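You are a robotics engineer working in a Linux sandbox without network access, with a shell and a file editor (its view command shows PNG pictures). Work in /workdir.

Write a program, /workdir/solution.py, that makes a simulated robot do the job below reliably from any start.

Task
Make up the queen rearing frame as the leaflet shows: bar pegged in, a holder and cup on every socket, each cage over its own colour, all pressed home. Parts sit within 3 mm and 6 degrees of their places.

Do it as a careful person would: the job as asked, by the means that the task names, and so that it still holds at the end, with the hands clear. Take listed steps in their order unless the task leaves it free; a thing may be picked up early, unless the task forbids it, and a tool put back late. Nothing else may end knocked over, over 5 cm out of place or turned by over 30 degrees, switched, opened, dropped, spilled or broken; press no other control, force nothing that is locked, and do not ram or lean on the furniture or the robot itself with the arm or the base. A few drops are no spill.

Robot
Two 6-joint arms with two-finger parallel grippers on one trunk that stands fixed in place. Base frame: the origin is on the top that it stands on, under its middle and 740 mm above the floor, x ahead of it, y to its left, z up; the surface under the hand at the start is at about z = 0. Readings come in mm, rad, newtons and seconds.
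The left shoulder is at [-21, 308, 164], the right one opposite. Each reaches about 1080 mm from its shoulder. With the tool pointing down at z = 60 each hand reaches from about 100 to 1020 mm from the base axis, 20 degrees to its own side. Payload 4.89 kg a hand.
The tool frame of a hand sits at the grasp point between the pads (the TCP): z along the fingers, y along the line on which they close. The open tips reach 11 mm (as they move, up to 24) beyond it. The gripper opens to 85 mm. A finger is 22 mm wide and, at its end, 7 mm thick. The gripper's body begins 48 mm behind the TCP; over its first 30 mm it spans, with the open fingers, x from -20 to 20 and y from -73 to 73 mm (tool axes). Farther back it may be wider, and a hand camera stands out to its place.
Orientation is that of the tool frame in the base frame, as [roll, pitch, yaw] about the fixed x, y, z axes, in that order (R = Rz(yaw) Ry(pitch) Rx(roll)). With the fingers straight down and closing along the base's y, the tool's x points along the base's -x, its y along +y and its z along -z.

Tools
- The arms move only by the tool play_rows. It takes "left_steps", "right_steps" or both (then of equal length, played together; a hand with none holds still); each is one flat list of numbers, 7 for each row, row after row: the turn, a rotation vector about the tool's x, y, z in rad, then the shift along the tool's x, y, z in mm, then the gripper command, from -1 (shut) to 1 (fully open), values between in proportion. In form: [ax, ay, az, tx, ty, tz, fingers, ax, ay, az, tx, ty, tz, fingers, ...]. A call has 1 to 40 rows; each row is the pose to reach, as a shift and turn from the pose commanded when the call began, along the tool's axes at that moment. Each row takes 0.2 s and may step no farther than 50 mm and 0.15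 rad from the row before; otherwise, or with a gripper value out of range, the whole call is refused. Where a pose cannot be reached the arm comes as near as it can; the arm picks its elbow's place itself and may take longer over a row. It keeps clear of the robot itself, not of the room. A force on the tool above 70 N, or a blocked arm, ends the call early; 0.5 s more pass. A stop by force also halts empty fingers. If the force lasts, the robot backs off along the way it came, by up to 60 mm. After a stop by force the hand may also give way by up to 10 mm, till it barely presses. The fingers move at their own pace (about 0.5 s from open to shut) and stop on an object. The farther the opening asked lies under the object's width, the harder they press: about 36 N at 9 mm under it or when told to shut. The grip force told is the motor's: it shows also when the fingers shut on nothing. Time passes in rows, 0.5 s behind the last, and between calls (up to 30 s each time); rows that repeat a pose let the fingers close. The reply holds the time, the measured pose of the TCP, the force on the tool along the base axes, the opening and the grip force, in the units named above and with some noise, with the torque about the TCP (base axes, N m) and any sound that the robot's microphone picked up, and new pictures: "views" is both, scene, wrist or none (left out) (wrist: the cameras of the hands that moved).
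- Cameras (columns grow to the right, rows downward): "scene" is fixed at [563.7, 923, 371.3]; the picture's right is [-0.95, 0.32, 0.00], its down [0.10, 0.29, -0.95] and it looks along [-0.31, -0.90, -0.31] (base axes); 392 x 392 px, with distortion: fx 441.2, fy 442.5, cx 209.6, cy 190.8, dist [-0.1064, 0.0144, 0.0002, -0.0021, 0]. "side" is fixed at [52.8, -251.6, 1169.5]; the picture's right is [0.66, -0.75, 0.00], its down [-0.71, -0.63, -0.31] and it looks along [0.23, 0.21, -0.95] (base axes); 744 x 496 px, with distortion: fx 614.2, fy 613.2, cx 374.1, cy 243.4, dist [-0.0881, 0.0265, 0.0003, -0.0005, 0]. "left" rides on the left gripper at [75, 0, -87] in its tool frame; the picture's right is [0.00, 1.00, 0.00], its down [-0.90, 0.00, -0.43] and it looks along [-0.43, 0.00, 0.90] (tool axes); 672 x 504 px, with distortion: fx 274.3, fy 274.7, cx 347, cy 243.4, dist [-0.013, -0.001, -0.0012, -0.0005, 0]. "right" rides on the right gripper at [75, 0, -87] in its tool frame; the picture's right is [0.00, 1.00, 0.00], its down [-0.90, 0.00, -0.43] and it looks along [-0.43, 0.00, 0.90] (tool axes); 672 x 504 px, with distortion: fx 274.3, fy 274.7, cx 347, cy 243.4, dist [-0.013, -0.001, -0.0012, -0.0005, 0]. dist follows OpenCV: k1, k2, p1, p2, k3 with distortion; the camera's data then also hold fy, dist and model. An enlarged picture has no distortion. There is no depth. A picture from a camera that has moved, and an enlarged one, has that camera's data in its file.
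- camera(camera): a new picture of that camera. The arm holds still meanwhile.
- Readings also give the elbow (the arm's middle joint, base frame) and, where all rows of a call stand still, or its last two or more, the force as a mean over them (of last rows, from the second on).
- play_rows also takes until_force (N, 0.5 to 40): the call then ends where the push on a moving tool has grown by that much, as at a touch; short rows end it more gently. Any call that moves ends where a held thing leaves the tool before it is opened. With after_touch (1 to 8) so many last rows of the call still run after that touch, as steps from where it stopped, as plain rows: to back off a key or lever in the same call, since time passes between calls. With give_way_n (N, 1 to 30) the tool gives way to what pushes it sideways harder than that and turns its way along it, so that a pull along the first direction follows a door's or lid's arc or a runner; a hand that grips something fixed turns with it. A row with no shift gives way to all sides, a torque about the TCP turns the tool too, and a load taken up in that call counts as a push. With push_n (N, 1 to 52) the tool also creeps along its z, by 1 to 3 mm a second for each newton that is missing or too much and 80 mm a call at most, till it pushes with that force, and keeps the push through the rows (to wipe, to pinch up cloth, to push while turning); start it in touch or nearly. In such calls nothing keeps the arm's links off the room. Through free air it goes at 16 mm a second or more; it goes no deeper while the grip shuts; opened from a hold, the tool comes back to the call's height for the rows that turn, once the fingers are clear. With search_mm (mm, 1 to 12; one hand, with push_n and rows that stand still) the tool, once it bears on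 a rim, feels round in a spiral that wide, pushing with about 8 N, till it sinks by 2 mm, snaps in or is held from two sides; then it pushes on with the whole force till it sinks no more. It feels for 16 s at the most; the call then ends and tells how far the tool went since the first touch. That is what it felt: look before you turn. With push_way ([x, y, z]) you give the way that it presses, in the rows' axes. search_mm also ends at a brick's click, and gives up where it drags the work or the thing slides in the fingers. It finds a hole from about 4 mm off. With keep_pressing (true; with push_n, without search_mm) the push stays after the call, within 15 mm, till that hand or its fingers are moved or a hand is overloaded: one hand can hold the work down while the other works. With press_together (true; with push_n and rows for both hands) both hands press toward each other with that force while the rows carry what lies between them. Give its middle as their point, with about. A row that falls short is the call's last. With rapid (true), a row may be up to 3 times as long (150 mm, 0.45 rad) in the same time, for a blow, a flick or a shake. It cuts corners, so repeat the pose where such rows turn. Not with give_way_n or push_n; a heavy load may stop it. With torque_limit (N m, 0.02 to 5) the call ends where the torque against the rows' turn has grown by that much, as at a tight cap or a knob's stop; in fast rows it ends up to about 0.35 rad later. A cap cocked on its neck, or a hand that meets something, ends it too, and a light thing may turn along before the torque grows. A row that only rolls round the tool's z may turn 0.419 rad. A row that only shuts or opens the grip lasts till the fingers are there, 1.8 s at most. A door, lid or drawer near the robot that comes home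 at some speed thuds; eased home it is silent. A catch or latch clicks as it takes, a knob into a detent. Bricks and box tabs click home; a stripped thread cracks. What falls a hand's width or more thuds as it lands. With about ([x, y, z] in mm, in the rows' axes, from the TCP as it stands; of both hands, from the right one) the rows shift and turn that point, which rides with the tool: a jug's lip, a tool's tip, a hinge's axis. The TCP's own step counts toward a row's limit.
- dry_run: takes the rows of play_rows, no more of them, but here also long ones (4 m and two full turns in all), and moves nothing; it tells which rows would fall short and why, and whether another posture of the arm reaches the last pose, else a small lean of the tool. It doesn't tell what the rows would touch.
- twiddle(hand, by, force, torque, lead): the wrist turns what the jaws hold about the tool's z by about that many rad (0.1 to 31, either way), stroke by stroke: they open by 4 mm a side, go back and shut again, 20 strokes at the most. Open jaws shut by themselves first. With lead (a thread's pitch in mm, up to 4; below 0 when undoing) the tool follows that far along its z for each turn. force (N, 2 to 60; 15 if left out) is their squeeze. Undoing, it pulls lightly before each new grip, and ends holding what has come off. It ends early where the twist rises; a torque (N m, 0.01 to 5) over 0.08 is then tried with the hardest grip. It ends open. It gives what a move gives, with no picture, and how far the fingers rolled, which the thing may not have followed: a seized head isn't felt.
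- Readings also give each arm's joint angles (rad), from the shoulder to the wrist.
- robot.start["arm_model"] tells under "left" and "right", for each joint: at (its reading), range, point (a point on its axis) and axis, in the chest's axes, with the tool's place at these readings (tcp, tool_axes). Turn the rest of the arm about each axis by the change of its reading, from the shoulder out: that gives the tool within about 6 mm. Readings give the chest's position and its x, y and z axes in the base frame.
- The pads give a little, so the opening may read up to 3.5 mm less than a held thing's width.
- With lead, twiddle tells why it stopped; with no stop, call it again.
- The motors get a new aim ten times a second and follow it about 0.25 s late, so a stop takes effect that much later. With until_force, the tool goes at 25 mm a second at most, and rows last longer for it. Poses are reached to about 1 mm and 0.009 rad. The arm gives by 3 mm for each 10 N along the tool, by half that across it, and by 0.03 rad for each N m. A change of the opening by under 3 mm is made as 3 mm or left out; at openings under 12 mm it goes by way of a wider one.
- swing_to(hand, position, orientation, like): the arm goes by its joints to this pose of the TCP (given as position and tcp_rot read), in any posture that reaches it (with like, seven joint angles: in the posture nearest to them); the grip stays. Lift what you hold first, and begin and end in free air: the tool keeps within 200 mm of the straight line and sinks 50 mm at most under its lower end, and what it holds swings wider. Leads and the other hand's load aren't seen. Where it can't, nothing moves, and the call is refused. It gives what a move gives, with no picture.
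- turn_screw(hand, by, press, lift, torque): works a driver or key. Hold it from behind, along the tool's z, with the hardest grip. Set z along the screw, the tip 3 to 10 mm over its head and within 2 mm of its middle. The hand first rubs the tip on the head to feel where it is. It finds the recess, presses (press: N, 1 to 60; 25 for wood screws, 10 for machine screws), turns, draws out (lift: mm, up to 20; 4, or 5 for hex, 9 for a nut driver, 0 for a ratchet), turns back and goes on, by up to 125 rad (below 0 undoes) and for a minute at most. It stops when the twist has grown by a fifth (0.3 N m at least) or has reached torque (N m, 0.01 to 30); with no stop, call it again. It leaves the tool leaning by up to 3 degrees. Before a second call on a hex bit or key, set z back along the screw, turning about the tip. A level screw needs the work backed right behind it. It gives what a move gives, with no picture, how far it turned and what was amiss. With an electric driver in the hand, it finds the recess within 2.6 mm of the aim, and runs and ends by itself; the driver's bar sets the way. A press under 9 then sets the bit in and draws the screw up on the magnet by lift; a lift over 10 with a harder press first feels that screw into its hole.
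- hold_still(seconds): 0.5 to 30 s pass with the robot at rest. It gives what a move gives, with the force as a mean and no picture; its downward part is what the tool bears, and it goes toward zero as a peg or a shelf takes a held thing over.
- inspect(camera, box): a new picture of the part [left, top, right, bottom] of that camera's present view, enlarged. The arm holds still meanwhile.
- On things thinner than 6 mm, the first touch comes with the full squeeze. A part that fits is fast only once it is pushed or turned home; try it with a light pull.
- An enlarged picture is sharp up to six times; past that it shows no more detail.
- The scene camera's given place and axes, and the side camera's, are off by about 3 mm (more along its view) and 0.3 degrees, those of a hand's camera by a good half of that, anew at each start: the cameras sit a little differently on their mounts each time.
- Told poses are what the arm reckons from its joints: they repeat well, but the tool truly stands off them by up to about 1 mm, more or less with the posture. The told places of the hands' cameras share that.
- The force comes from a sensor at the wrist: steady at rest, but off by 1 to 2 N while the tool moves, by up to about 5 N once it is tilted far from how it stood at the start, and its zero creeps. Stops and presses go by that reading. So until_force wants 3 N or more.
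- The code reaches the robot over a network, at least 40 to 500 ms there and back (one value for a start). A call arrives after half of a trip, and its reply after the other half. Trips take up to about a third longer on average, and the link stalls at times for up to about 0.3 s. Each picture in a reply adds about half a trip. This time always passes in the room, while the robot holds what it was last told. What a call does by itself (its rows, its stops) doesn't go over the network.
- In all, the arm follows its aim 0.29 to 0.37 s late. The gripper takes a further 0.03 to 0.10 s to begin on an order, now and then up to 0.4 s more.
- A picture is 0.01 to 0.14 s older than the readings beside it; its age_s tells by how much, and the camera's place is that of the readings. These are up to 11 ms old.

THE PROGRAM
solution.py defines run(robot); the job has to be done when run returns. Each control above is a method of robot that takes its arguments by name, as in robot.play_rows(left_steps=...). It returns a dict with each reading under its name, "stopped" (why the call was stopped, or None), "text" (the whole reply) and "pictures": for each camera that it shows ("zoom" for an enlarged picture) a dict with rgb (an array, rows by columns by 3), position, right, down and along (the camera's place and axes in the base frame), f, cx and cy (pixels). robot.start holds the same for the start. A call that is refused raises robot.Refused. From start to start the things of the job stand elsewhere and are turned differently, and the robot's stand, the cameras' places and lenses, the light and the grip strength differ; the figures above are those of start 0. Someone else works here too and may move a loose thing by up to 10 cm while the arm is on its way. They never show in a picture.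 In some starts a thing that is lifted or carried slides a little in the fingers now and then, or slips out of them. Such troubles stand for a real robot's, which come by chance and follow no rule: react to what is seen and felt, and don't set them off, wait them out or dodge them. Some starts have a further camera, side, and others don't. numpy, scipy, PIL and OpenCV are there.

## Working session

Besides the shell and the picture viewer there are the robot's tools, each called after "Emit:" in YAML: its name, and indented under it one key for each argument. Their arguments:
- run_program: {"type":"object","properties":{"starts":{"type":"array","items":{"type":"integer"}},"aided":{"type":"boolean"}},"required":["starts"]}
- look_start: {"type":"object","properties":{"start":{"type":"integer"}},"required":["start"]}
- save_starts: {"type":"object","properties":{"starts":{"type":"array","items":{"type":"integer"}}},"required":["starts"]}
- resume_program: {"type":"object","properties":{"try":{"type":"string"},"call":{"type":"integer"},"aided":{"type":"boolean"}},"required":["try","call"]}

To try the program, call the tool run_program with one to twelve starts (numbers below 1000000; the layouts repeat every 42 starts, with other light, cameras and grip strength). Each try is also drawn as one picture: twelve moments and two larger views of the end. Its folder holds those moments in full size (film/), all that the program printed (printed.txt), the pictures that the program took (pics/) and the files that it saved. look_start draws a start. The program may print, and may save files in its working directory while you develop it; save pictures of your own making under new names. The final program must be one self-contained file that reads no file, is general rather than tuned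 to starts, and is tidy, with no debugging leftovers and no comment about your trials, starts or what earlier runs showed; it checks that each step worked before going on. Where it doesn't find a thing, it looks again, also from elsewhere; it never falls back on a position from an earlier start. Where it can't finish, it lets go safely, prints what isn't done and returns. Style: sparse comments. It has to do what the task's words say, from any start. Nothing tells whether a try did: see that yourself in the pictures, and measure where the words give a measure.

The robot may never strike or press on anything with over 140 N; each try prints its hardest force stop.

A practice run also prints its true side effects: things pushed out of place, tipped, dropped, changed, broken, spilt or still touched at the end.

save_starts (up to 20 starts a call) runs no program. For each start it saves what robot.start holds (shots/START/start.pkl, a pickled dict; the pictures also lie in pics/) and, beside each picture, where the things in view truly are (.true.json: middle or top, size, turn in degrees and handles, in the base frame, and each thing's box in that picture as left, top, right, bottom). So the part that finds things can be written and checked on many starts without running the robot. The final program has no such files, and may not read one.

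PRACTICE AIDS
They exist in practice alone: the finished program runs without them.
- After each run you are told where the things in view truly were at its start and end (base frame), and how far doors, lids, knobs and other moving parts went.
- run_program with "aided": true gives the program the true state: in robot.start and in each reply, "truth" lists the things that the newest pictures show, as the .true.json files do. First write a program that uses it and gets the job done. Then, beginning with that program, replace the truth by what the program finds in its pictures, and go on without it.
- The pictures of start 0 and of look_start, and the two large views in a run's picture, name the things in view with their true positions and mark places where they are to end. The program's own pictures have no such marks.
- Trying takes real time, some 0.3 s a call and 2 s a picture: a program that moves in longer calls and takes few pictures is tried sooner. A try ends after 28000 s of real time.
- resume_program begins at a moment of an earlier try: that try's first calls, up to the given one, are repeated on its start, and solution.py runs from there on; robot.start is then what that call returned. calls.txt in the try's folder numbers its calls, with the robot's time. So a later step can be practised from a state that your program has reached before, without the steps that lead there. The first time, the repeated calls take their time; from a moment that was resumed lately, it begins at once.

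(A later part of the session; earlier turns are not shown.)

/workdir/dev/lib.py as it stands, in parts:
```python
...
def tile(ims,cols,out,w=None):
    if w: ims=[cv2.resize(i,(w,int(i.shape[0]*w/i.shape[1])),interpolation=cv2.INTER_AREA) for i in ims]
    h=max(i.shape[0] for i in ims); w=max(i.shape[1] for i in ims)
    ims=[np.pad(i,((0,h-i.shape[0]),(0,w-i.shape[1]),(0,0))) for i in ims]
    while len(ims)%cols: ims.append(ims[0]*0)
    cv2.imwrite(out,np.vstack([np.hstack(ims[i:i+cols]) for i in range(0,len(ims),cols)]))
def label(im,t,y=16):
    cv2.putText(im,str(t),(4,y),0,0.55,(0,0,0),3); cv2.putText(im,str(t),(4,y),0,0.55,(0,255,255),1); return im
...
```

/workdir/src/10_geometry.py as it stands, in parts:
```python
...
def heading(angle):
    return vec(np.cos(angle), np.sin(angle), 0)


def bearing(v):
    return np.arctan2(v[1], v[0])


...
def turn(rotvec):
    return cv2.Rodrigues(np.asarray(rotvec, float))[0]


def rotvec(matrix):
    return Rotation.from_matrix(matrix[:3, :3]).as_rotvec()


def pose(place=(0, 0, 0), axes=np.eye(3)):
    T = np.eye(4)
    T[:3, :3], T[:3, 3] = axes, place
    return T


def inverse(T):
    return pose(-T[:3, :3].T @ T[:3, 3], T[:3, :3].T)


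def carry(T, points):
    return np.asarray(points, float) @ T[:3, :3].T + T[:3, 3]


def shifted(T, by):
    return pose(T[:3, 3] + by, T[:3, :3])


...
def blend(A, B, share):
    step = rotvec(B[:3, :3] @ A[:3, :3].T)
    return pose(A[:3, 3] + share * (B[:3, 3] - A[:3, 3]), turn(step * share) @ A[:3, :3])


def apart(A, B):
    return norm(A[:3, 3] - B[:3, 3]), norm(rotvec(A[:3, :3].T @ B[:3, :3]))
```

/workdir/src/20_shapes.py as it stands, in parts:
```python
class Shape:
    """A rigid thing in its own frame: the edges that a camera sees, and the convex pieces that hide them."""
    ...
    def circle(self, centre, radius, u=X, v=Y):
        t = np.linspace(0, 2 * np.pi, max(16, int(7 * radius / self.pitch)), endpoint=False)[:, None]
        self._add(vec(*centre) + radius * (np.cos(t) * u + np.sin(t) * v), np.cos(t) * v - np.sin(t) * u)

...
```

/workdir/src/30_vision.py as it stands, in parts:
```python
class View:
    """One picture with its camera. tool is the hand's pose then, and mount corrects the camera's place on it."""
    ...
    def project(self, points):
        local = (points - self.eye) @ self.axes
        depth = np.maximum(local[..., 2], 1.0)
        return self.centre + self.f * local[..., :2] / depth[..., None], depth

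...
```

View /workdir/tmp/a.png

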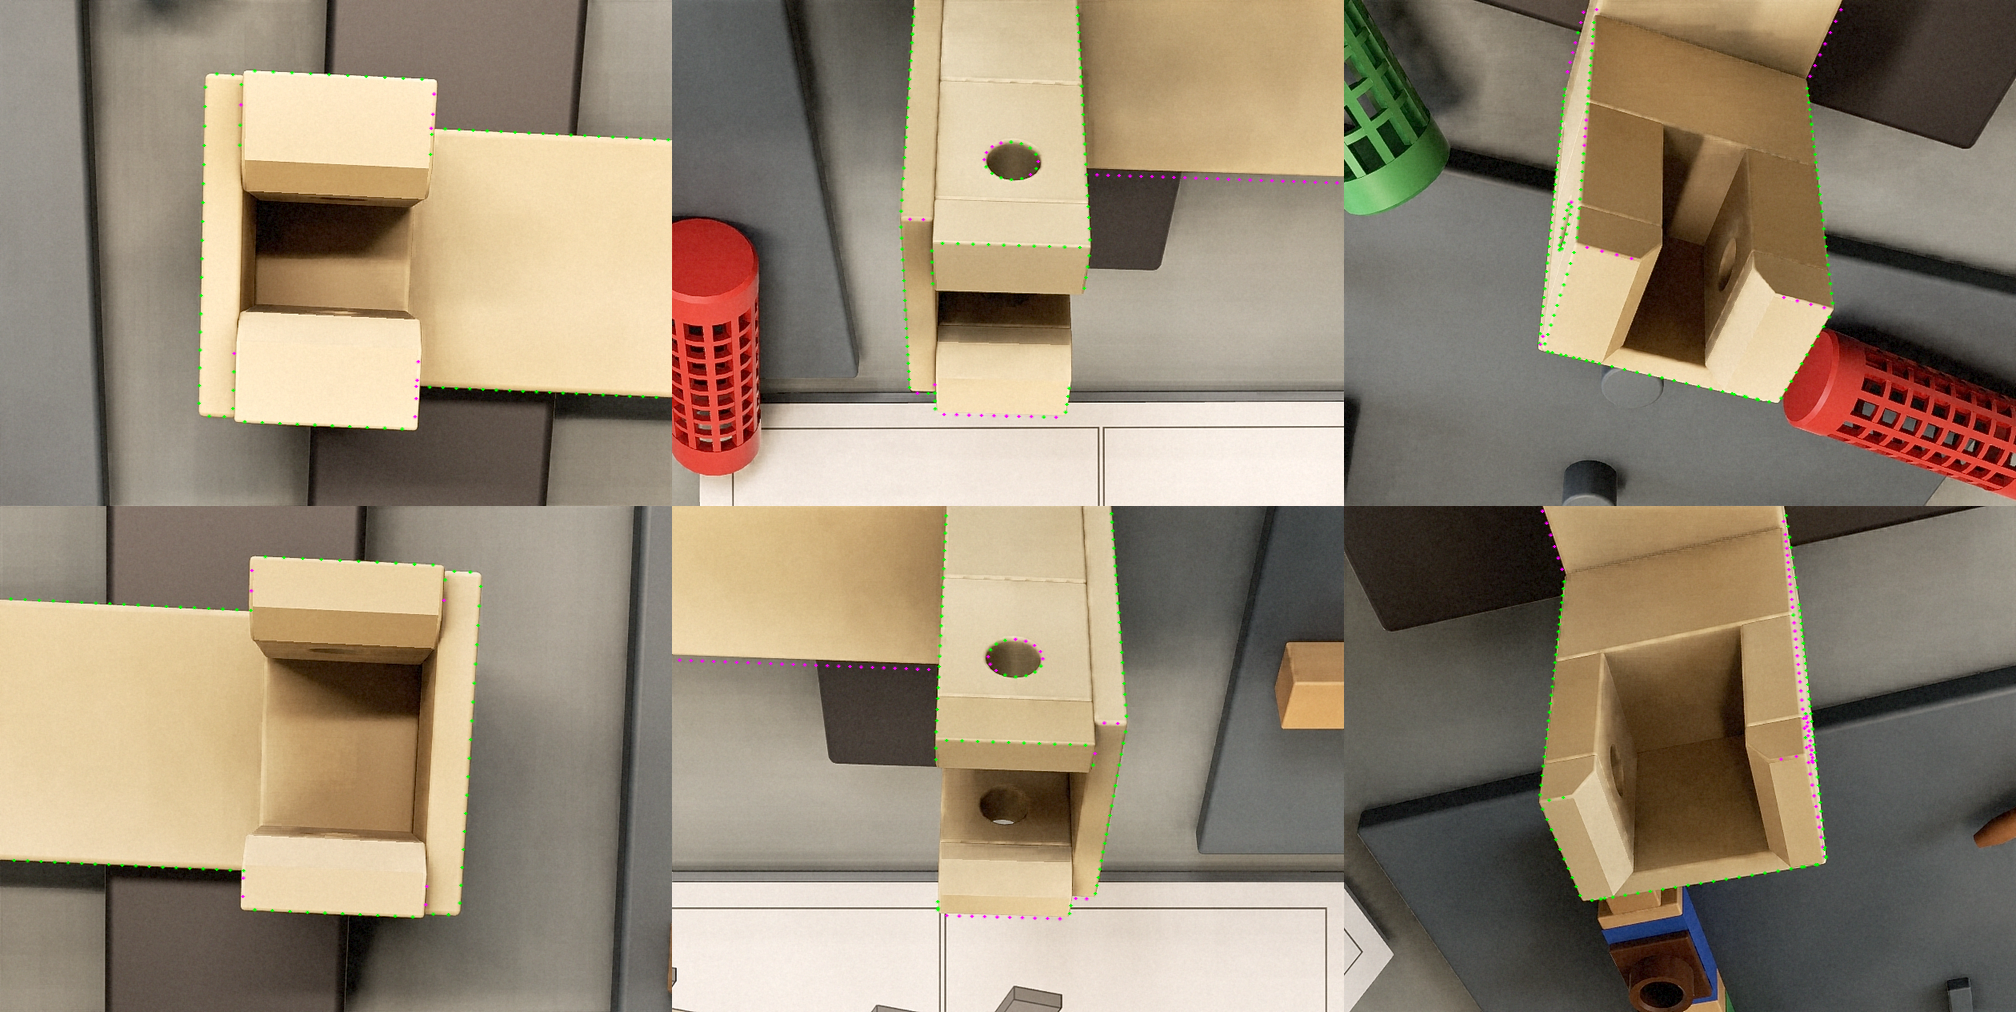

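```bash
cd /workdir; cat > src/40_kinematics.py <<'E'
DOWN = np.diag([-1.0, 1.0, -1.0])
MIRROR = np.diag([1.0, -1.0, 1.0, 1.0])
UPPER_ARM, FOREARM, WRIST_ASIDE, WRIST_AHEAD, WRIST_TO_TCP = 425.0, 392.2, 134.0, 100.0, 242.0
JOINTS = [0, 1, 3, 4, 5, 6]


def tip_reach(width):
    return 24.0 - 57.15 + np.sqrt(57.15 ** 2 - (width / 2 - 5.3) ** 2)


def grid(xs, ys, zs, radius):
    return np.array([(*p, radius) for p in itertools.product(xs, ys, zs)], float)


def rod(a, b, radius, pitch=25.0):
    n = int(norm(np.subtract(b, a)) / pitch) + 2
    return np.column_stack([np.linspace(a, b, n), np.full(n, radius)])


def finger_balls(width):
    """Points on both fingers in the tool frame, each with the room that it needs."""
    y, tip = width / 2, tip_reach(width)
    across = np.linspace(-11, 11, 7)
    finger = np.vstack([
        grid(across, (y, y + 3.5, y + 7), (tip,), 0),
        grid(across[::2], (y, y + 7), tip - vec(3.5, 7, 11, 15, 20, 26, 32, 38), 0),
        grid((-7.5, 0, 7.5), (y + 13,), tip - vec(7, 13, 20, 28, 36), 0.5),
        grid((-9, 9), (y + 8, y + 17, y + 26), (tip - 48,), 9),
        *[rod((x, y + 26, tip - 50), (x, 57 + y / 7, -74 - y / 4), 10, 12) for x in (-8, 8)]])
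    return np.vstack([finger, finger * (1, -1, 1, 1)])


BODY_BALLS = np.vstack([
    grid((0,), (-24, 0, 24), (-66, -86), 25),
    grid((-24, 24), (-14, 14), (-108,), 18), grid((0,), (-24, 24), (-108,), 22),
    rod((0, 0, -130), (0, 0, -255), 46),
    grid((-47,), (-8, 8), (-91, -104, -118), 16),
    grid((80,), (-5, 5), (-103,), 26), rod((45, 0, -120), (65, 0, -110), 14, 10)])


def hand_shape(width):
    """What of a hand can hide things from its own camera."""
    s, y, tip = Shape(1.0), width / 2, tip_reach(width)
    s.box((-19, -44, -100), (19, 44, -45))
    for side in (1, -1):
        s.box((-11.5, side * (y - 0.2), tip - 39), (11.5, side * (y + 8), tip + 0.5))
        s.box((-9, side * y, tip - 39), (9, side * (y + 14), tip - 6))
        s.box((-17, side * (y + 1), tip - 56), (17, side * (y + 34), tip - 38))
        s.box((-20.5, side * min(y + 1, 4), -95), (20.5, side * 76, tip - 52))
    return s


class Limb:
    """An arm's geometry. The right arm is worked out as the left one's mirror image."""

    def __init__(self, model, chest):
        foot = vec(*model["point"][0]) + chest
        self.mirror = np.eye(4) if foot[1] > 0 else MIRROR
        self.shoulder = carry(self.mirror, foot)
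        self.low, self.high = np.array(model["range"])[JOINTS].T

    def within_limits(self, q, margin=0.06):
        return bool((q > self.low + margin).all() and (q < self.high - margin).all())

    def _chain(self, q):
        ahead = heading(-q[0])
        side, pitch = vec(-ahead[1], ahead[0], 0), q[1] + q[2] - q[3]
        elbow = self.shoulder + UPPER_ARM * (np.sin(q[1]) * ahead + np.cos(q[1]) * Z)
        wrist = elbow + FOREARM * (np.sin(q[1] + q[2]) * ahead + np.cos(q[1] + q[2]) * Z)
        return side, elbow, wrist, np.cos(pitch) * ahead - np.sin(pitch) * Z, pitch

    def tool(self, q):
        side, _, wrist, link, pitch = self._chain(q)
        R = turn(-q[0] * Z) @ turn(pitch * Y) @ turn((q[4] - np.pi / 2) * X) @ turn(q[5] * Z) @ DOWN
        return self.mirror @ pose(wrist - WRIST_ASIDE * side + WRIST_AHEAD * link + WRIST_TO_TCP * R[:, 2], R) @ self.mirror

    def joints(self, T):
        """The elbow-up posture for a tool pose, or None."""
        T = self.mirror @ T @ self.mirror
        d = T[:3, 3] - WRIST_TO_TCP * T[:3, 2] - self.shoulder
        out = np.hypot(d[0], d[1])
        if out < WRIST_ASIDE + 30:
            return None
        azimuth = bearing(d) + np.arcsin(WRIST_ASIDE / out)
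        M = turn(-azimuth * Z) @ T[:3, :3] @ DOWN
        lean, pitch = np.arcsin(np.clip(-M[1, 2], -1, 1)), np.arctan2(M[0, 2], M[2, 2])
        r, z = np.sqrt(out ** 2 - WRIST_ASIDE ** 2) - WRIST_AHEAD * np.cos(pitch), d[2] + WRIST_AHEAD * np.sin(pitch)
        bend = (r * r + z * z - UPPER_ARM ** 2 - FOREARM ** 2) / (2 * UPPER_ARM * FOREARM)
        if not -1 < bend < 0.96 or abs(lean) > 1.2 or r < 20:
            return None
        elbow = np.arccos(bend)
        lift = np.arctan2(r, z) - np.arctan2(FOREARM * np.sin(elbow), UPPER_ARM + FOREARM * np.cos(elbow))
        q = vec(-azimuth, lift, elbow, lift + elbow - pitch, lean + np.pi / 2, np.arctan2(M[1, 0], M[1, 1]))
        return q if self.within_limits(q) else None

    def balls(self, q):
        """Balls that cover the shoulder with the upper arm, the forearm, and the wrist."""
        side, elbow, wrist, link, _ = self._chain(q)
        hub, cross = self.shoulder, wrist - WRIST_ASIDE * side
        parts = ([rod(hub * (1, 1, 0), hub * (1, 1, 0.1), 77), rod(hub * (1, 1, 0.3), hub + 10 * Z, 63),
                  rod(hub, hub - 155 * side, 64), rod(hub - 138 * side, elbow - 138 * side, 52, 35),
                  rod(elbow - 155 * side, elbow, 64)],
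                 [rod(elbow - 7 * side, wrist - 7 * side, 44, 35)],
                 [rod(wrist + 12 * side, cross, 46), rod(cross - 20 * link, cross + WRIST_AHEAD * link, 46)])
        return [np.vstack(p) @ self.mirror for p in parts]


def placed(T, balls):
    return np.column_stack([carry(T, balls[:, :3]), balls[:, 3]])


def gap(a, b):
    return (norm(a[:, None, :3] - b[:, :3], axis=2) - a[:, 3:] - b[:, 3]).min()


class Obstacles:
    """Boxes and cylinders, each given as its pose, its half sizes and whether it is round about its z."""

    def __init__(self, solids):
        self.centres = np.array([T[:3, 3] for T, _, _ in solids])
        self.axes = np.array([T[:3, :3] for T, _, _ in solids])
        self.halves = np.array([half for _, half, _ in solids], float)
        self.round = np.array([is_round for _, _, is_round in solids])

    def distances(self, points, which):
        local = np.abs((points - self.centres[which, None]) @ self.axes[which])
        is_round, halves = self.round[which], self.halves[which, None]
        local[is_round, :, 0] = np.hypot(local[is_round, :, 0], local[is_round, :, 1])
        local -= halves
        local[is_round, :, 1] = -1e3
        return norm(local.clip(0), axis=2) + local.max(2).clip(None, 0)

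    def room(self, balls, enough=30.0):
        middle = balls[:, :3].mean(0)
        span = (norm(balls[:, :3] - middle, axis=1) + balls[:, 3]).max()
        near = np.flatnonzero(self.distances(middle[None], np.arange(len(self.round)))[:, 0] < span + enough)
        return min(enough, (self.distances(balls[:, :3], near) - balls[:, 3]).min()) if len(near) else enough


def block(T, low, high):
    return T @ pose(np.add(low, high) / 2), np.subtract(high, low) / 2, False


def drum(T, radius, z0, z1, at=(0, 0)):
    return T @ pose((*at, (z0 + z1) / 2)), vec(radius, radius, (z1 - z0) / 2), True


E
cat > tmp/t2.py <<'E'
exec(open('dev/lib.py').read())
import time
for s in (0,3,6,12):
    d=pickle.load(open(f'shots/{s}/start.pkl','rb'))
    for h in('left','right'):
        L=Limb(d['arm_model'][h],vec(*d['chest position']))
        q=np.array(d[h+'_joint angles'])[JOINTS]; T=pose(d[h+'_position'],Rotation.from_euler('xyz',d[h+'_tcp_rot']).as_matrix())
        print(apart(L.tool(q),T),L.joints(T)-q)
T=pose([400.3,-120.2,319.2],Rotation.from_euler('xyz',[-3.14,1.126,-1.572]).as_matrix()); print(L.joints(T),[-0.159,-0.36,2.208,1.534,0.469,-1.922])
t=time.time()
for i in range(200): L.joints(T)
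print((time.time()-t)/200); t=time.time()
for i in range(200): L.balls(q)
print((time.time()-t)/200,[len(b) for b in L.balls(q)],len(finger_balls(30)),len(BODY_BALLS))
# overlay on side pictures
ims=[]
for s in (2,5,6,10):
    d=pickle.load(open(f'shots/{s}/start.pkl','rb')); v=View(d['pictures']['side']); im=v.rgb[:,:,::-1].copy()
    for h in('left','right'):
        L=Limb(d['arm_model'][h],vec(*d['chest position'])); q=np.array(d[h+'_joint angles'])[JOINTS]
        B=np.vstack(L.balls(q)+[placed(L.tool(q),BODY_BALLS)])
        px,z=v.project(B[:,:3]); m=np.zeros(im.shape[:2],'u1')
        for p,zz,r in zip(px,z,B[:,3]): cv2.circle(m,(int(p[0]),int(p[1])),int(r*v.f/zz),1,-1)
        cv2.drawContours(im,cv2.findContours(m,cv2.RETR_LIST,cv2.CHAIN_APPROX_NONE)[0],-1,(0,255,0),1)
    for P in [(0,0,0),(0,0,50),(0,0,100),(50,0,80),(-50,0,80),(-100,0,80)]:
        p=v.project(vec(*P))[0]; cv2.circle(im,(int(p[0]),int(p[1])),2,(0,0,255),-1)
    ims.append(im)
tile(ims,2,'tmp/a.png')
E
python3 tmp/t2.py
```

```text
(np.float64(0.6522655020893837), np.float64(0.001102438999366764)) [ 0.  0.  0.  0. -0. -0.]
(np.float64(0.3973560202069106), np.float64(0.001092709937778167)) [-0.  0. -0. -0.  0.  0.]
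(np.float64(0.46516915451878155), np.float64(0.0024206500924015177)) [ 0. -0.  0. -0.  0. -0.]
(np.float64(1.028566613848494), np.float64(0.002287429097323091)) [-0. -0. -0. -0. -0. -0.]
(np.float64(0.9557965057386937), np.float64(0.0018017709803945644)) [ 0. -0.  0.  0. -0.  0.]
(np.float64(0.7647002979136464), np.float64(0.0005640255453435827)) [-0. -0.  0.  0.  0. -0.]
(np.float64(0.8856231324667232), np.float64(0.0009360284361009947)) [ 0. -0.  0.  0.  0.  0.]
(np.float64(1.125234905818081), np.float64(0.0032483886112686725)) [ 0.  0.  0.  0.  0. -0.]
[-0.16 -0.36  2.21  1.53  0.47 -1.92] [-0.159, -0.36, 2.208, 1.534, 0.469, -1.922]
2.9512643814086913e-05
0.00013453125953674316 [38, 13, 13] 236 31
```

View /workdir/tmp/a.png

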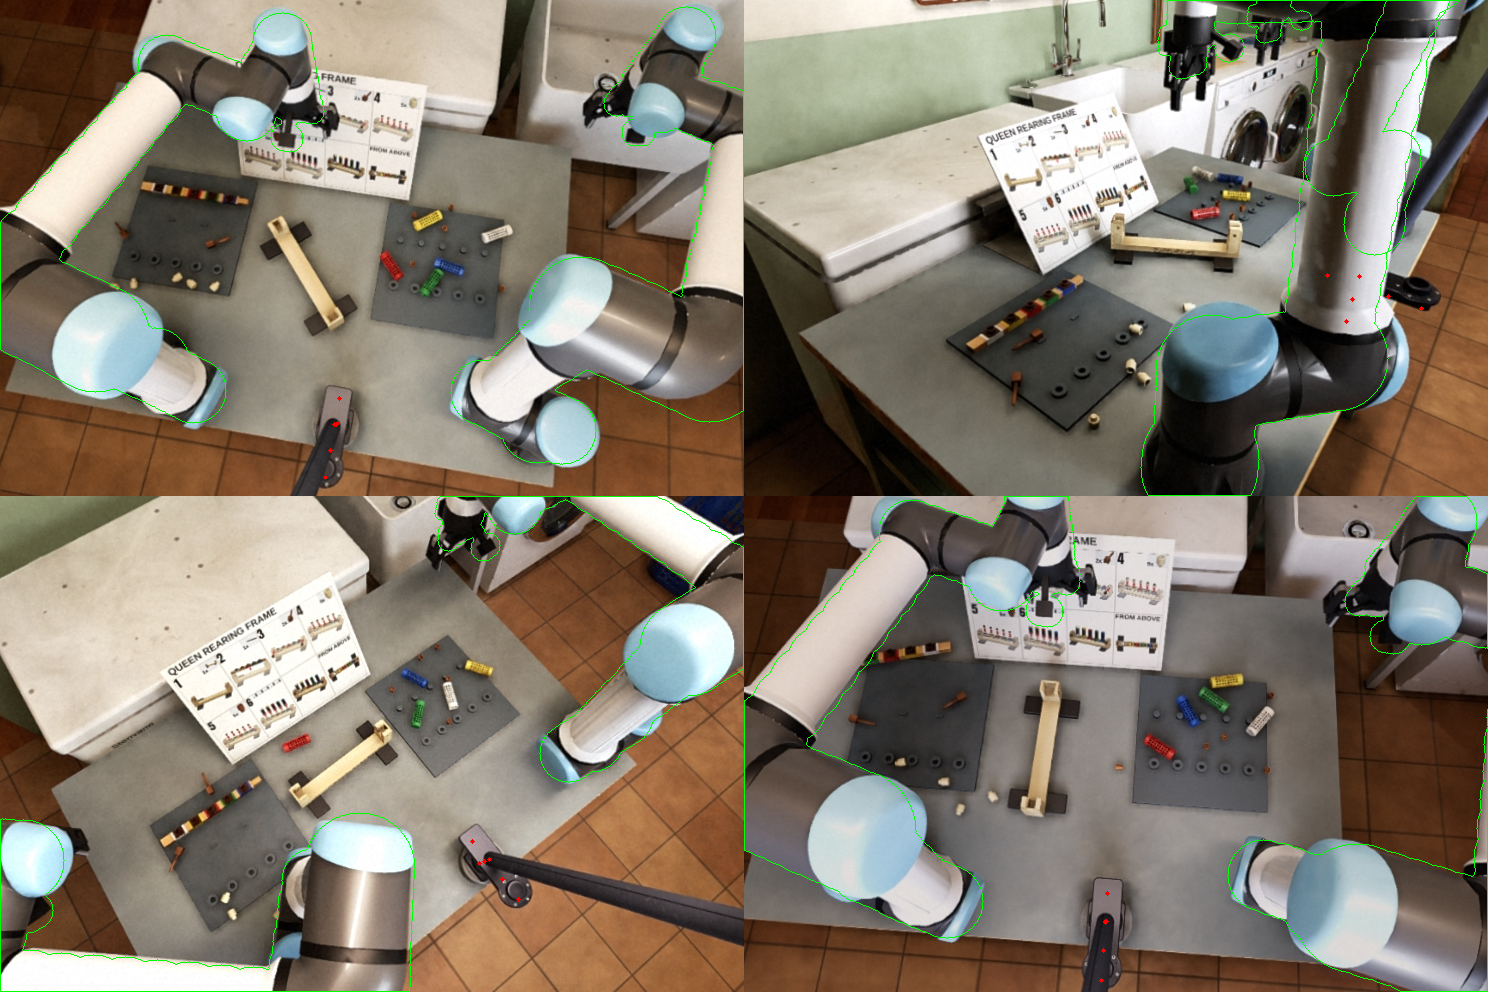

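```bash
cd /workdir; cat > src/50_hand.py <<'E'
class Setback(Exception):
    """A step did not work; the job looks again and goes on from what it finds."""


class Hand:
    """One arm: its readings, its moves and its camera."""

    def __init__(self, robot, name, scene):
        self.robot, self.name, self.scene, self.other = robot, name, scene, None
        self.limb = Limb(robot.start["arm_model"][name], vec(*robot.start["chest position"]))
        self.side = self.limb.mirror[1, 1]
        self.read(robot.start)
        self.opening = 85.0
        self.lens = robot.start["pictures"][name]
        self.camera = inverse(self.T) @ View(self.lens).told
        self.mount = np.eye(4)
        self.held, self.hold = None, None
        self.home = self.limb.joints(pose((340, 640 * self.side, 330), DOWN))

    def read(self, reply):
        get = lambda key: reply[f"{self.name}_{key}"]
        self.T = pose(get("position"), Rotation.from_euler("xyz", get("tcp_rot")).as_matrix())
        self.q = np.array(get("joint angles"))[JOINTS]
        self.width = get("width")
        self.force = vec(*reply.get(f"{self.name}_mean force", get("force")))
        return reply

    def rows(self, poses, opening):
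        back = inverse(self.T)
        steps = [np.r_[rotvec(back @ T), (back @ T)[:3, 3], np.clip(opening / 42.5 - 1, -1, 1)] for T in poses]
        return {f"{self.name}_steps": [float(v) for v in np.concatenate(steps)]}

    def play(self, poses, opening=None, **options):
        """Goes through the poses. Tells why the robot stopped early, if it did."""
        self.opening = self.opening if opening is None else opening
        for i in range(0, len(poses), 40):
            reply = self.read(self.robot.play_rows(**self.rows(poses[i:i + 40], self.opening), **options))
            self.other.read(reply)
            if reply["stopped"]:
                return reply["stopped"]
        return None

    def steps(self, goal, pace=40.0, start=None):
        start = self.T if start is None else start
        way, angle = apart(start, goal)
        n = int(max(way / pace, angle / 0.12)) + 1
        return [blend(start, goal, (i + 1) / n) for i in range(n)]

    def line(self, goal, pace=40.0, **options):
        return self.play(self.steps(goal, pace) + [goal], **options)

    def settle(self, goal):
        for _ in range(2):
            way, angle = apart(self.T, goal)
            if way > 0.35 or angle > 0.004:
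                self.line(goal, 10)

    def rest(self, rows=3, opening=None):
        return self.play([self.T] * rows, opening)

    def balls(self, T, opening, load=None):
        balls = [finger_balls(opening), BODY_BALLS] + ([] if load is None else [load])
        return [placed(T, b) for b in balls]

    def load(self):
        return None if self.held is None else placed(self.hold, self.held.balls())

    def arm_room(self, q, T, obstacles, other=None):
        """The room left round the arm and the body of the hand."""
        upper, fore, wrist = self.limb.balls(q)
        hand = placed(T, BODY_BALLS)
        outer = np.vstack([wrist, hand, placed(T, grid((0,), (-45, 0, 45), (-50, -5), 30))])
        theirs = self.other.bulk(self.other.home if other is None else other)
        return min(obstacles.room(hand), obstacles.room(np.vstack([fore, wrist])) - 15, gap(outer, upper) - 5,
                   gap(hand[:-8], fore) if False else gap(hand, fore), gap(np.vstack([upper, fore, outer]), theirs) - 15)

    def bulk(self, q):
        T = self.limb.tool(q)
        return np.vstack(self.limb.balls(q) + [placed(T, BODY_BALLS), placed(T, grid((0,), (-45, 45), (-40, 0), 35))])

    def travel_room(self, q, obstacles):
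        T = self.limb.tool(q)
        tips = placed(T, finger_balls(self.opening)[::3])
        tips = tips if self.held is None else np.vstack([tips, placed(T, self.load())])
        return min(self.arm_room(q, T, obstacles, self.other.q) + 8, obstacles.room(tips), tips[:, 2].min() - 25)

    def postures(self, a, b):
        n = 1 + int(np.abs(b - a).max() / 0.03)
        return np.linspace(a, b, n + 1)

    def route(self, goal):
        """Postures that lead to the posture goal, clear of everything."""
        obstacles = self.scene.obstacles(without=[self.held])
        ends = [self.q, goal]
        tools = [self.limb.tool(q) for q in ends]
        stops = [shifted(T, rise * Z) for T in tools for rise in (50, 120, 220)]
        stops += [pose((x, y * self.side, 330), turn(yaw * Z) @ DOWN)
                  for x, y in ((450, 0), (450, 300), (400, 550)) for yaw in (-2.2, 0, 2.2)]
        nodes = ends + [q for q in map(self.limb.joints, stops) if q is not None]
        spare = [self.travel_room(q, obstacles) for q in ends]

        def free(a, b):
            for q in self.postures(a, b)[2::3]:
                need = min([18] + [s - 2 + 25 * np.abs(q - e).max() for s, e in zip(spare, ends)])
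                if self.travel_room(q, obstacles) < need:
                    return False
            return True

        queue, reached = [(0.0, [0])], set()
        while queue:
            queue.sort()
            cost, path = queue.pop(0)
            if path[-1] in reached or len(path) > 1 and not free(nodes[path[-2]], nodes[path[-1]]):
                continue
            if path[-1] == 1:
                return [nodes[i] for i in path]
            reached.add(path[-1])
            queue += [(cost + 0.1 + norm((q - nodes[path[-1]]) * (2, 2, 1.5, 1, 1, 0.7)), path + [i])
                      for i, q in enumerate(nodes) if i not in reached]
        raise Setback(f"no free way for the {self.name} arm")

    def travel(self, goal, opening=None):
        """Takes the tool to a pose in free air, by a planned way."""
        q = self.limb.joints(goal)
        if q is None:
            raise Setback(f"out of the {self.name} arm's reach")
        route = self.route(q)
        fine = [self.limb.tool(p) for a, b in zip(route, route[1:]) for p in self.postures(a, b)]
        poses = [self.T]
        for T, after in zip(fine, fine[1:]):
            way, angle = apart(poses[-1], after)
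            if way > 45 or angle > 0.135:
                poses.append(T)
        stopped = self.play(poses[1:] + self.steps(goal, start=poses[-1]) + [goal], opening)
        way, angle = apart(self.T, goal)
        if stopped or way > 5 or angle > 0.03:
            raise Setback(f"the {self.name} arm did not arrive: {stopped or 'it fell short'}")

    def park(self):
        if np.abs(self.q - self.home).max() > 0.05:
            self.travel(self.limb.tool(self.home))

    def view(self, point=None, span=0.0, box=None):
        """A picture that shows span mm round the point, or the given part of the camera's field, or all of it."""
        height, width = self.lens["rgb"].shape[:2]
        if point is not None:
            local = carry(inverse(self.T @ self.camera), point)
            half = min(max(width / 12, span / 2 * self.lens["f"] / local[2]), width / 2) * vec(1, height / width)
            middle = vec(self.lens["cx"], self.lens["cy"]) + self.lens["f"] * local[:2] / local[2]
            middle = np.clip(middle, half, (width, height) - half)
            box = np.r_[middle - half, middle + half].clip(0, (width, height) * 2)
        if box is None:
            picture = self.read(self.robot.camera(camera=self.name))["pictures"][self.name]
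        else:
            picture = self.read(self.robot.inspect(camera=self.name, box=[float(v) for v in box]))["pictures"]["zoom"]
        return View(picture, self.T, self.mount, [(hand_shape(self.width), self.T)])

    def viewpoint(self, point, azimuth, slant, distance, lean):
        """The tool pose from which the camera sees the point slant off the vertical, with the tool leaning by lean."""
        R = turn(azimuth * Z) @ turn(-lean * Y) @ DOWN
        return pose(point - distance * (np.sin(slant) * heading(azimuth) - np.cos(slant) * Z) - R @ self.camera[:3, 3], R)


E
cat > dev/e2.py <<'E'
import pickle,time
class Scene0:
    def obstacles(s,without=()):
        I=np.eye(4)
        return Obstacles([block(I,(-2000,-2000,-100),(2000,2000,0)),block(I,(-120,-45,0),(80,45,90)),block(I,(100,-300,0),(560,330,90)),block(I,(560,-300,0),(760,350,200))])
def dump(v,name,**k):
    pickle.dump(dict(rgb=v.rgb,f=v.f,centre=v.centre,told=v.told,tool=v.tool,**k),open(name+'.pkl','wb'))
def run(robot):
    t0=time.time()
    sc=Scene0(); L,R=Hand(robot,'left',sc),Hand(robot,'right',sc); L.other,R.other=R,L
    R.park(); L.park()
    n=0
    for H in (L,R):
        s=H.side
        spots=[(480,520,0,0),(480,250,0,0),(480,-20 if s>0 else 20,0,0),(330,90,0,-0.45),(400,300,0,-0.45),(380,560,0,-0.45)]
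        for x,y,yaw,lean in spots:
            T=pose((x,y*s,300),turn(yaw*s*Z)@turn(-lean*Y)@DOWN)
            try: H.travel(T)
            except Setback as e: print(H.name,x,y,e); continue
            dump(H.view(),'s%02d_raw'%n,w=H.width,hand=H.name,q=(L.q,R.q)); dump(H.view(box=(147,0,547,300)),'s%02d_z'%n,w=H.width,hand=H.name,q=(L.q,R.q)); n+=1
        H.park()
    print(time.time()-t0)
    r=robot.dry_run(**L.rows([pose((250,420,60),DOWN),pose((220,300,30),DOWN)],85)); print(r['text']); print([k for k in r])
E
cat src/*.py dev/e2.py > solution.py
```

```text
(no output)
```

Emit:
run_program:
  starts: [2,25,33]

```text
start 2: the program crashed; ended at 11 s after 4 calls; force stops 0; side effects: none; picture: runs/008_start2/film.png
truly, at the start (base frame, mm): rearing frame middle [309.0, 125.0, 41.0], turned 41.0 degrees; cell bar middle [465.0, 435.0, 19.0], turned -90.0 degrees; locking peg middle [357.0, 347.0, 15.0], turned -149.0 degrees; locking peg middle [351.0, 588.0, 10.0], turned -32.0 degrees; cell cup middle [474.0, -174.0, 17.0], turned 72.0 degrees; cell cup middle [495.0, -98.0, 17.0], turned 115.0 degrees; cell cup middle [352.0, -323.0, 9.0], turned -143.0 degrees; cell cup middle [534.0, -184.0, 9.0], turned -128.0 degrees; cell cup middle [375.0, -112.0, 17.0], turned 22.0 degrees; cup holder middle [212.0, 558.0, 8.0], turned 175.0 degrees; queen cage middle [481.0, -298.0, 20.0], turned 166.0 degrees; cup holder middle [228.0, 517.0, 11.0], turned 134.0 degrees; queen cage middle [488.0, -132.0, 20.0], turned -118.0 degrees; cup holder middle [247.0, 385.0, 16.0], turned 36.0 degrees; queen cage middle [363.0, -64.0, 20.0], turned -139.0 degrees; cup holder middle [255.0, 420.0, 16.0], turned 115.0 degrees
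truly, at the end (base frame, mm): rearing frame middle [309.0, 125.0, 41.0], turned 41.0 degrees; cell bar middle [465.0, 435.0, 19.0], turned -90.0 degrees; locking peg middle [357.0, 347.0, 15.0], turned -149.0 degrees; locking peg middle [351.0, 588.0, 10.0], turned -32.0 degrees; cell cup middle [474.0, -174.0, 17.0], turned 72.0 degrees; cell cup middle [495.0, -98.0, 17.0], turned 115.0 degrees; cell cup middle [352.0, -323.0, 9.0], turned -143.0 degrees; cell cup middle [534.0, -184.0, 9.0], turned -128.0 degrees; cell cup middle [375.0, -112.0, 17.0], turned 22.0 degrees; cup holder middle [212.0, 558.0, 8.0], turned 175.0 degrees; queen cage middle [481.0, -298.0, 20.0], turned 166.0 degrees; cup holder middle [228.0, 517.0, 11.0], turned 134.0 degrees; queen cage middle [488.0, -132.0, 20.0], turned -118.0 degrees; cup holder middle [247.0, 385.0, 16.0], turned 36.0 degrees; queen cage middle [363.0, -64.0, 20.0], turned -139.0 degrees; cup holder middle [255.0, 420.0, 16.0], turned 115.0 degrees
Traceback (most recent call last):
  File "solution.py", line 733, in run
    dump(H.view(),'s%02d_raw'%n,w=H.width,hand=H.name,q=(L.q,R.q)); dump(H.view(box=(147,0,547,300)),'s%02d_z'%n,w=H.width,hand=H.name,q=(L.q,R.q)); n+=1
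         ~~~~~~^^
  File "solution.py", line 703, in view
    picture = self.read(self.robot.camera(camera=self.name))["pictures"][self.name]
              ~~~~~~~~~^^^^^^^^^^^^^^^^^^^^^^^^^^^^^^^^^^^^^
  File "solution.py", line 572, in read
    self.T = pose(get("position"), Rotation.from_euler("xyz", get("tcp_rot")).as_matrix())
                  ~~~^^^^^^^^^^^^
  File "solution.py", line 571, in <lambda>
    get = lambda key: reply[f"{self.name}_{key}"]
                      ~~~~~^^^^^^^^^^^^^^^^^^^^^^
KeyError: 'left_position'

start 25: the program crashed; ended at 10 s after 4 calls; force stops 0; side effects: none; picture: runs/008_start25/film.png
truly, at the start (base frame, mm): rearing frame middle [317.0, -115.0, 41.0], turned 163.0 degrees; cell bar middle [404.0, 182.0, 19.0], turned -90.0 degrees; locking peg middle [336.0, 287.0, 15.0], turned -45.0 degrees; locking peg middle [350.0, 164.0, 15.0], turned -179.0 degrees; cell cup middle [321.0, -413.0, 17.0], turned 73.0 degrees; cell cup middle [388.0, -457.0, 17.0], turned 168.0 degrees; cell cup middle [297.0, -320.0, 17.0], turned 114.0 degrees; cell cup middle [458.0, -396.0, 17.0], turned 50.0 degrees; cell cup middle [451.0, -530.0, 17.0], turned 15.0 degrees; cup holder middle [182.0, 283.0, 16.0], turned 179.0 degrees; queen cage middle [306.0, -555.0, 20.0], turned -11.0 degrees; cup holder middle [85.0, 265.0, 8.0], turned 2.0 degrees; queen cage middle [252.0, -293.0, 20.0], turned -159.0 degrees; cup holder middle [240.0, 11.0, 8.0], turned -18.0 degrees; queen cage middle [380.0, -286.0, 20.0], turned 15.0 degrees; cup holder middle [231.0, 54.0, 16.0], turned -95.0 degrees
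truly, at the end (base frame, mm): rearing frame middle [317.0, -115.0, 41.0], turned 163.0 degrees; cell bar middle [404.0, 182.0, 19.0], turned -90.0 degrees; locking peg middle [336.0, 287.0, 15.0], turned -45.0 degrees; locking peg middle [350.0, 164.0, 15.0], turned -179.0 degrees; cell cup middle [321.0, -413.0, 17.0], turned 73.0 degrees; cell cup middle [388.0, -457.0, 17.0], turned 168.0 degrees; cell cup middle [297.0, -320.0, 17.0], turned 114.0 degrees; cell cup middle [458.0, -396.0, 17.0], turned 50.0 degrees; cell cup middle [451.0, -530.0, 17.0], turned 15.0 degrees; cup holder middle [182.0, 283.0, 16.0], turned 179.0 degrees; queen cage middle [306.0, -555.0, 20.0], turned -11.0 degrees; cup holder middle [85.0, 265.0, 8.0], turned 2.0 degrees; queen cage middle [252.0, -293.0, 20.0], turned -159.0 degrees; cup holder middle [240.0, 11.0, 8.0], turned -18.0 degrees; queen cage middle [380.0, -286.0, 20.0], turned 15.0 degrees; cup holder middle [231.0, 54.0, 16.0], turned -95.0 degrees
Traceback (most recent call last):
  File "solution.py", line 733, in run
    dump(H.view(),'s%02d_raw'%n,w=H.width,hand=H.name,q=(L.q,R.q)); dump(H.view(box=(147,0,547,300)),'s%02d_z'%n,w=H.width,hand=H.name,q=(L.q,R.q)); n+=1
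         ~~~~~~^^
  File "solution.py", line 703, in view
    picture = self.read(self.robot.camera(camera=self.name))["pictures"][self.name]
              ~~~~~~~~~^^^^^^^^^^^^^^^^^^^^^^^^^^^^^^^^^^^^^
  File "solution.py", line 572, in read
    self.T = pose(get("position"), Rotation.from_euler("xyz", get("tcp_rot")).as_matrix())
                  ~~~^^^^^^^^^^^^
  File "solution.py", line 571, in <lambda>
    get = lambda key: reply[f"{self.name}_{key}"]
                      ~~~~~^^^^^^^^^^^^^^^^^^^^^^
KeyError: 'left_position'

start 33: the program crashed; ended at 10 s after 4 calls; force stops 0; side effects: none; picture: runs/008_start33/film.png
truly, at the start (base frame, mm): rearing frame middle [337.0, -67.0, 41.0], turned -90.0 degrees; cell bar middle [315.0, 374.0, 19.0], turned 2.0 degrees; locking peg middle [399.0, 173.0, 15.0], turned 114.0 degrees; locking peg middle [392.0, 305.0, 15.0], turned -46.0 degrees; cell cup middle [349.0, -544.0, 9.0], turned 128.0 degrees; cell cup middle [324.0, -364.0, 17.0], turned -171.0 degrees; cell cup middle [265.0, -346.0, 17.0], turned 169.0 degrees; cell cup middle [416.0, -455.0, 17.0], turned -51.0 degrees; cell cup middle [303.0, -319.0, 17.0], turned 92.0 degrees; cup holder middle [128.0, 314.0, 11.0], turned 176.0 degrees; queen cage middle [368.0, -374.0, 20.0], turned -143.0 degrees; cup holder middle [44.0, 262.0, 8.0], turned 58.0 degrees; queen cage middle [269.0, -449.0, 20.0], turned -82.0 degrees; cup holder middle [32.0, 84.0, 8.0], turned 133.0 degrees; queen cage middle [406.0, -246.0, 19.0], turned 98.0 degrees; cup holder middle [35.0, 174.0, 8.0], turned 120.0 degrees
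truly, at the end (base frame, mm): rearing frame middle [337.0, -67.0, 41.0], turned -90.0 degrees; cell bar middle [315.0, 374.0, 19.0], turned 2.0 degrees; locking peg middle [399.0, 173.0, 15.0], turned 114.0 degrees; locking peg middle [392.0, 305.0, 15.0], turned -46.0 degrees; cell cup middle [349.0, -544.0, 9.0], turned 128.0 degrees; cell cup middle [324.0, -364.0, 17.0], turned -171.0 degrees; cell cup middle [265.0, -346.0, 17.0], turned 169.0 degrees; cell cup middle [416.0, -455.0, 17.0], turned -51.0 degrees; cell cup middle [303.0, -319.0, 17.0], turned 92.0 degrees; cup holder middle [128.0, 314.0, 11.0], turned 176.0 degrees; queen cage middle [368.0, -374.0, 20.0], turned -143.0 degrees; cup holder middle [44.0, 262.0, 8.0], turned 58.0 degrees; queen cage middle [269.0, -449.0, 20.0], turned -82.0 degrees; cup holder middle [32.0, 84.0, 8.0], turned 133.0 degrees; queen cage middle [406.0, -246.0, 19.0], turned 98.0 degrees; cup holder middle [35.0, 174.0, 8.0], turned 120.0 degrees
Traceback (most recent call last):
  File "solution.py", line 733, in run
    dump(H.view(),'s%02d_raw'%n,w=H.width,hand=H.name,q=(L.q,R.q)); dump(H.view(box=(147,0,547,300)),'s%02d_z'%n,w=H.width,hand=H.name,q=(L.q,R.q)); n+=1
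         ~~~~~~^^
  File "solution.py", line 703, in view
    picture = self.read(self.robot.camera(camera=self.name))["pictures"][self.name]
              ~~~~~~~~~^^^^^^^^^^^^^^^^^^^^^^^^^^^^^^^^^^^^^
  File "solution.py", line 572, in read
    self.T = pose(get("position"), Rotation.from_euler("xyz", get("tcp_rot")).as_matrix())
                  ~~~^^^^^^^^^^^^
  File "solution.py", line 571, in <lambda>
    get = lambda key: reply[f"{self.name}_{key}"]
                      ~~~~~^^^^^^^^^^^^^^^^^^^^^^
KeyError: 'left_position'
```

```bash
cd /workdir; python3 - <<'E'
p='src/50_hand.py'; s=open(p).read()
s=s.replace('self.read(self.robot.camera(camera=self.name))["pictures"]','self.robot.camera(camera=self.name)["pictures"]')
s=s.replace('self.read(self.robot.inspect(camera=self.name, box=[float(v) for v in box]))["pictures"]','self.robot.inspect(camera=self.name, box=[float(v) for v in box])["pictures"]')
s=s.replace('gap(hand[:-8], fore) if False else gap(hand, fore)','gap(hand, fore)')
open(p,'w').write(s)
E
cat src/*.py dev/e2.py > solution.py
```

```text
(no output)
```

Emit:
run_program:
  starts: [33]

```text
start 33: the program ran to its end; ended at 48 s after 41 calls; force stops 0; side effects: none; picture: runs/009_start33/film.png
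truly, at the start (base frame, mm): rearing frame middle [337.0, -67.0, 41.0], turned -90.0 degrees; cell bar middle [315.0, 374.0, 19.0], turned 2.0 degrees; locking peg middle [399.0, 173.0, 15.0], turned 114.0 degrees; locking peg middle [392.0, 305.0, 15.0], turned -46.0 degrees; cell cup middle [349.0, -544.0, 9.0], turned 128.0 degrees; cell cup middle [324.0, -364.0, 17.0], turned -171.0 degrees; cell cup middle [265.0, -346.0, 17.0], turned 169.0 degrees; cell cup middle [416.0, -455.0, 17.0], turned -51.0 degrees; cell cup middle [303.0, -319.0, 17.0], turned 92.0 degrees; cup holder middle [128.0, 314.0, 11.0], turned 176.0 degrees; queen cage middle [368.0, -374.0, 20.0], turned -143.0 degrees; cup holder middle [44.0, 262.0, 8.0], turned 58.0 degrees; queen cage middle [269.0, -449.0, 20.0], turned -82.0 degrees; cup holder middle [32.0, 84.0, 8.0], turned 133.0 degrees; queen cage middle [406.0, -246.0, 19.0], turned 98.0 degrees; cup holder middle [35.0, 174.0, 8.0], turned 120.0 degrees
truly, at the end (base frame, mm): rearing frame middle [337.0, -67.0, 41.0], turned -90.0 degrees; cell bar middle [315.0, 374.0, 19.0], turned 2.0 degrees; locking peg middle [399.0, 173.0, 15.0], turned 114.0 degrees; locking peg middle [392.0, 305.0, 15.0], turned -46.0 degrees; cell cup middle [349.0, -544.0, 9.0], turned 128.0 degrees; cell cup middle [324.0, -364.0, 17.0], turned -171.0 degrees; cell cup middle [265.0, -346.0, 17.0], turned 169.0 degrees; cell cup middle [416.0, -455.0, 17.0], turned -51.0 degrees; cell cup middle [303.0, -319.0, 17.0], turned 92.0 degrees; cup holder middle [128.0, 314.0, 11.0], turned 176.0 degrees; queen cage middle [368.0, -374.0, 20.0], turned -143.0 degrees; cup holder middle [44.0, 262.0, 8.0], turned 58.0 degrees; queen cage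 middle [269.0, -449.0, 20.0], turned -82.0 degrees; cup holder middle [32.0, 84.0, 8.0], turned 133.0 degrees; queen cage middle [406.0, -246.0, 19.0], turned 98.0 degrees; cup holder middle [35.0, 174.0, 8.0], turned 120.0 degrees
38.05524158477783
left hand would fall short: row 1, 2 (row 1: the arm would meet the robot's body; short by 23.0 mm and 0.0 rad; no clear posture reaches the last pose from here; it does with the tool turned by [0.192, 0.192, 0.0] rad about the base axes)
['stopped', 'text', 'left hand would fall short', 'pictures']
```

```bash
cd /workdir; cat >> dev/lib.py <<'E'
def lview(f):
    d=pickle.load(open(f,'rb'))
    t=d['told']; v=View(dict(rgb=d['rgb'],f=d['f'],cx=d['centre'][0],cy=d['centre'][1],position=t[:3,3],along=t[:3,2],down=t[:3,1]),d['tool'],d.get('mount',np.eye(4)),[(hand_shape(d.get('w',85)),d['tool'])])
    v.meta=d; return v
E
cat > tmp/t3.py <<'E'
exec(open('dev/lib.py').read())
d=sys.argv[1]
tile([label(lview(f).rgb[:,:,::-1].copy(),f[-12:]) for f in sorted(glob.glob(d+'/s*_%s.pkl'%sys.argv[2]))],4,'tmp/a.png',w=500)
E
python3 tmp/t3.py runs/009_start33 raw
```

```text
(no output)
```

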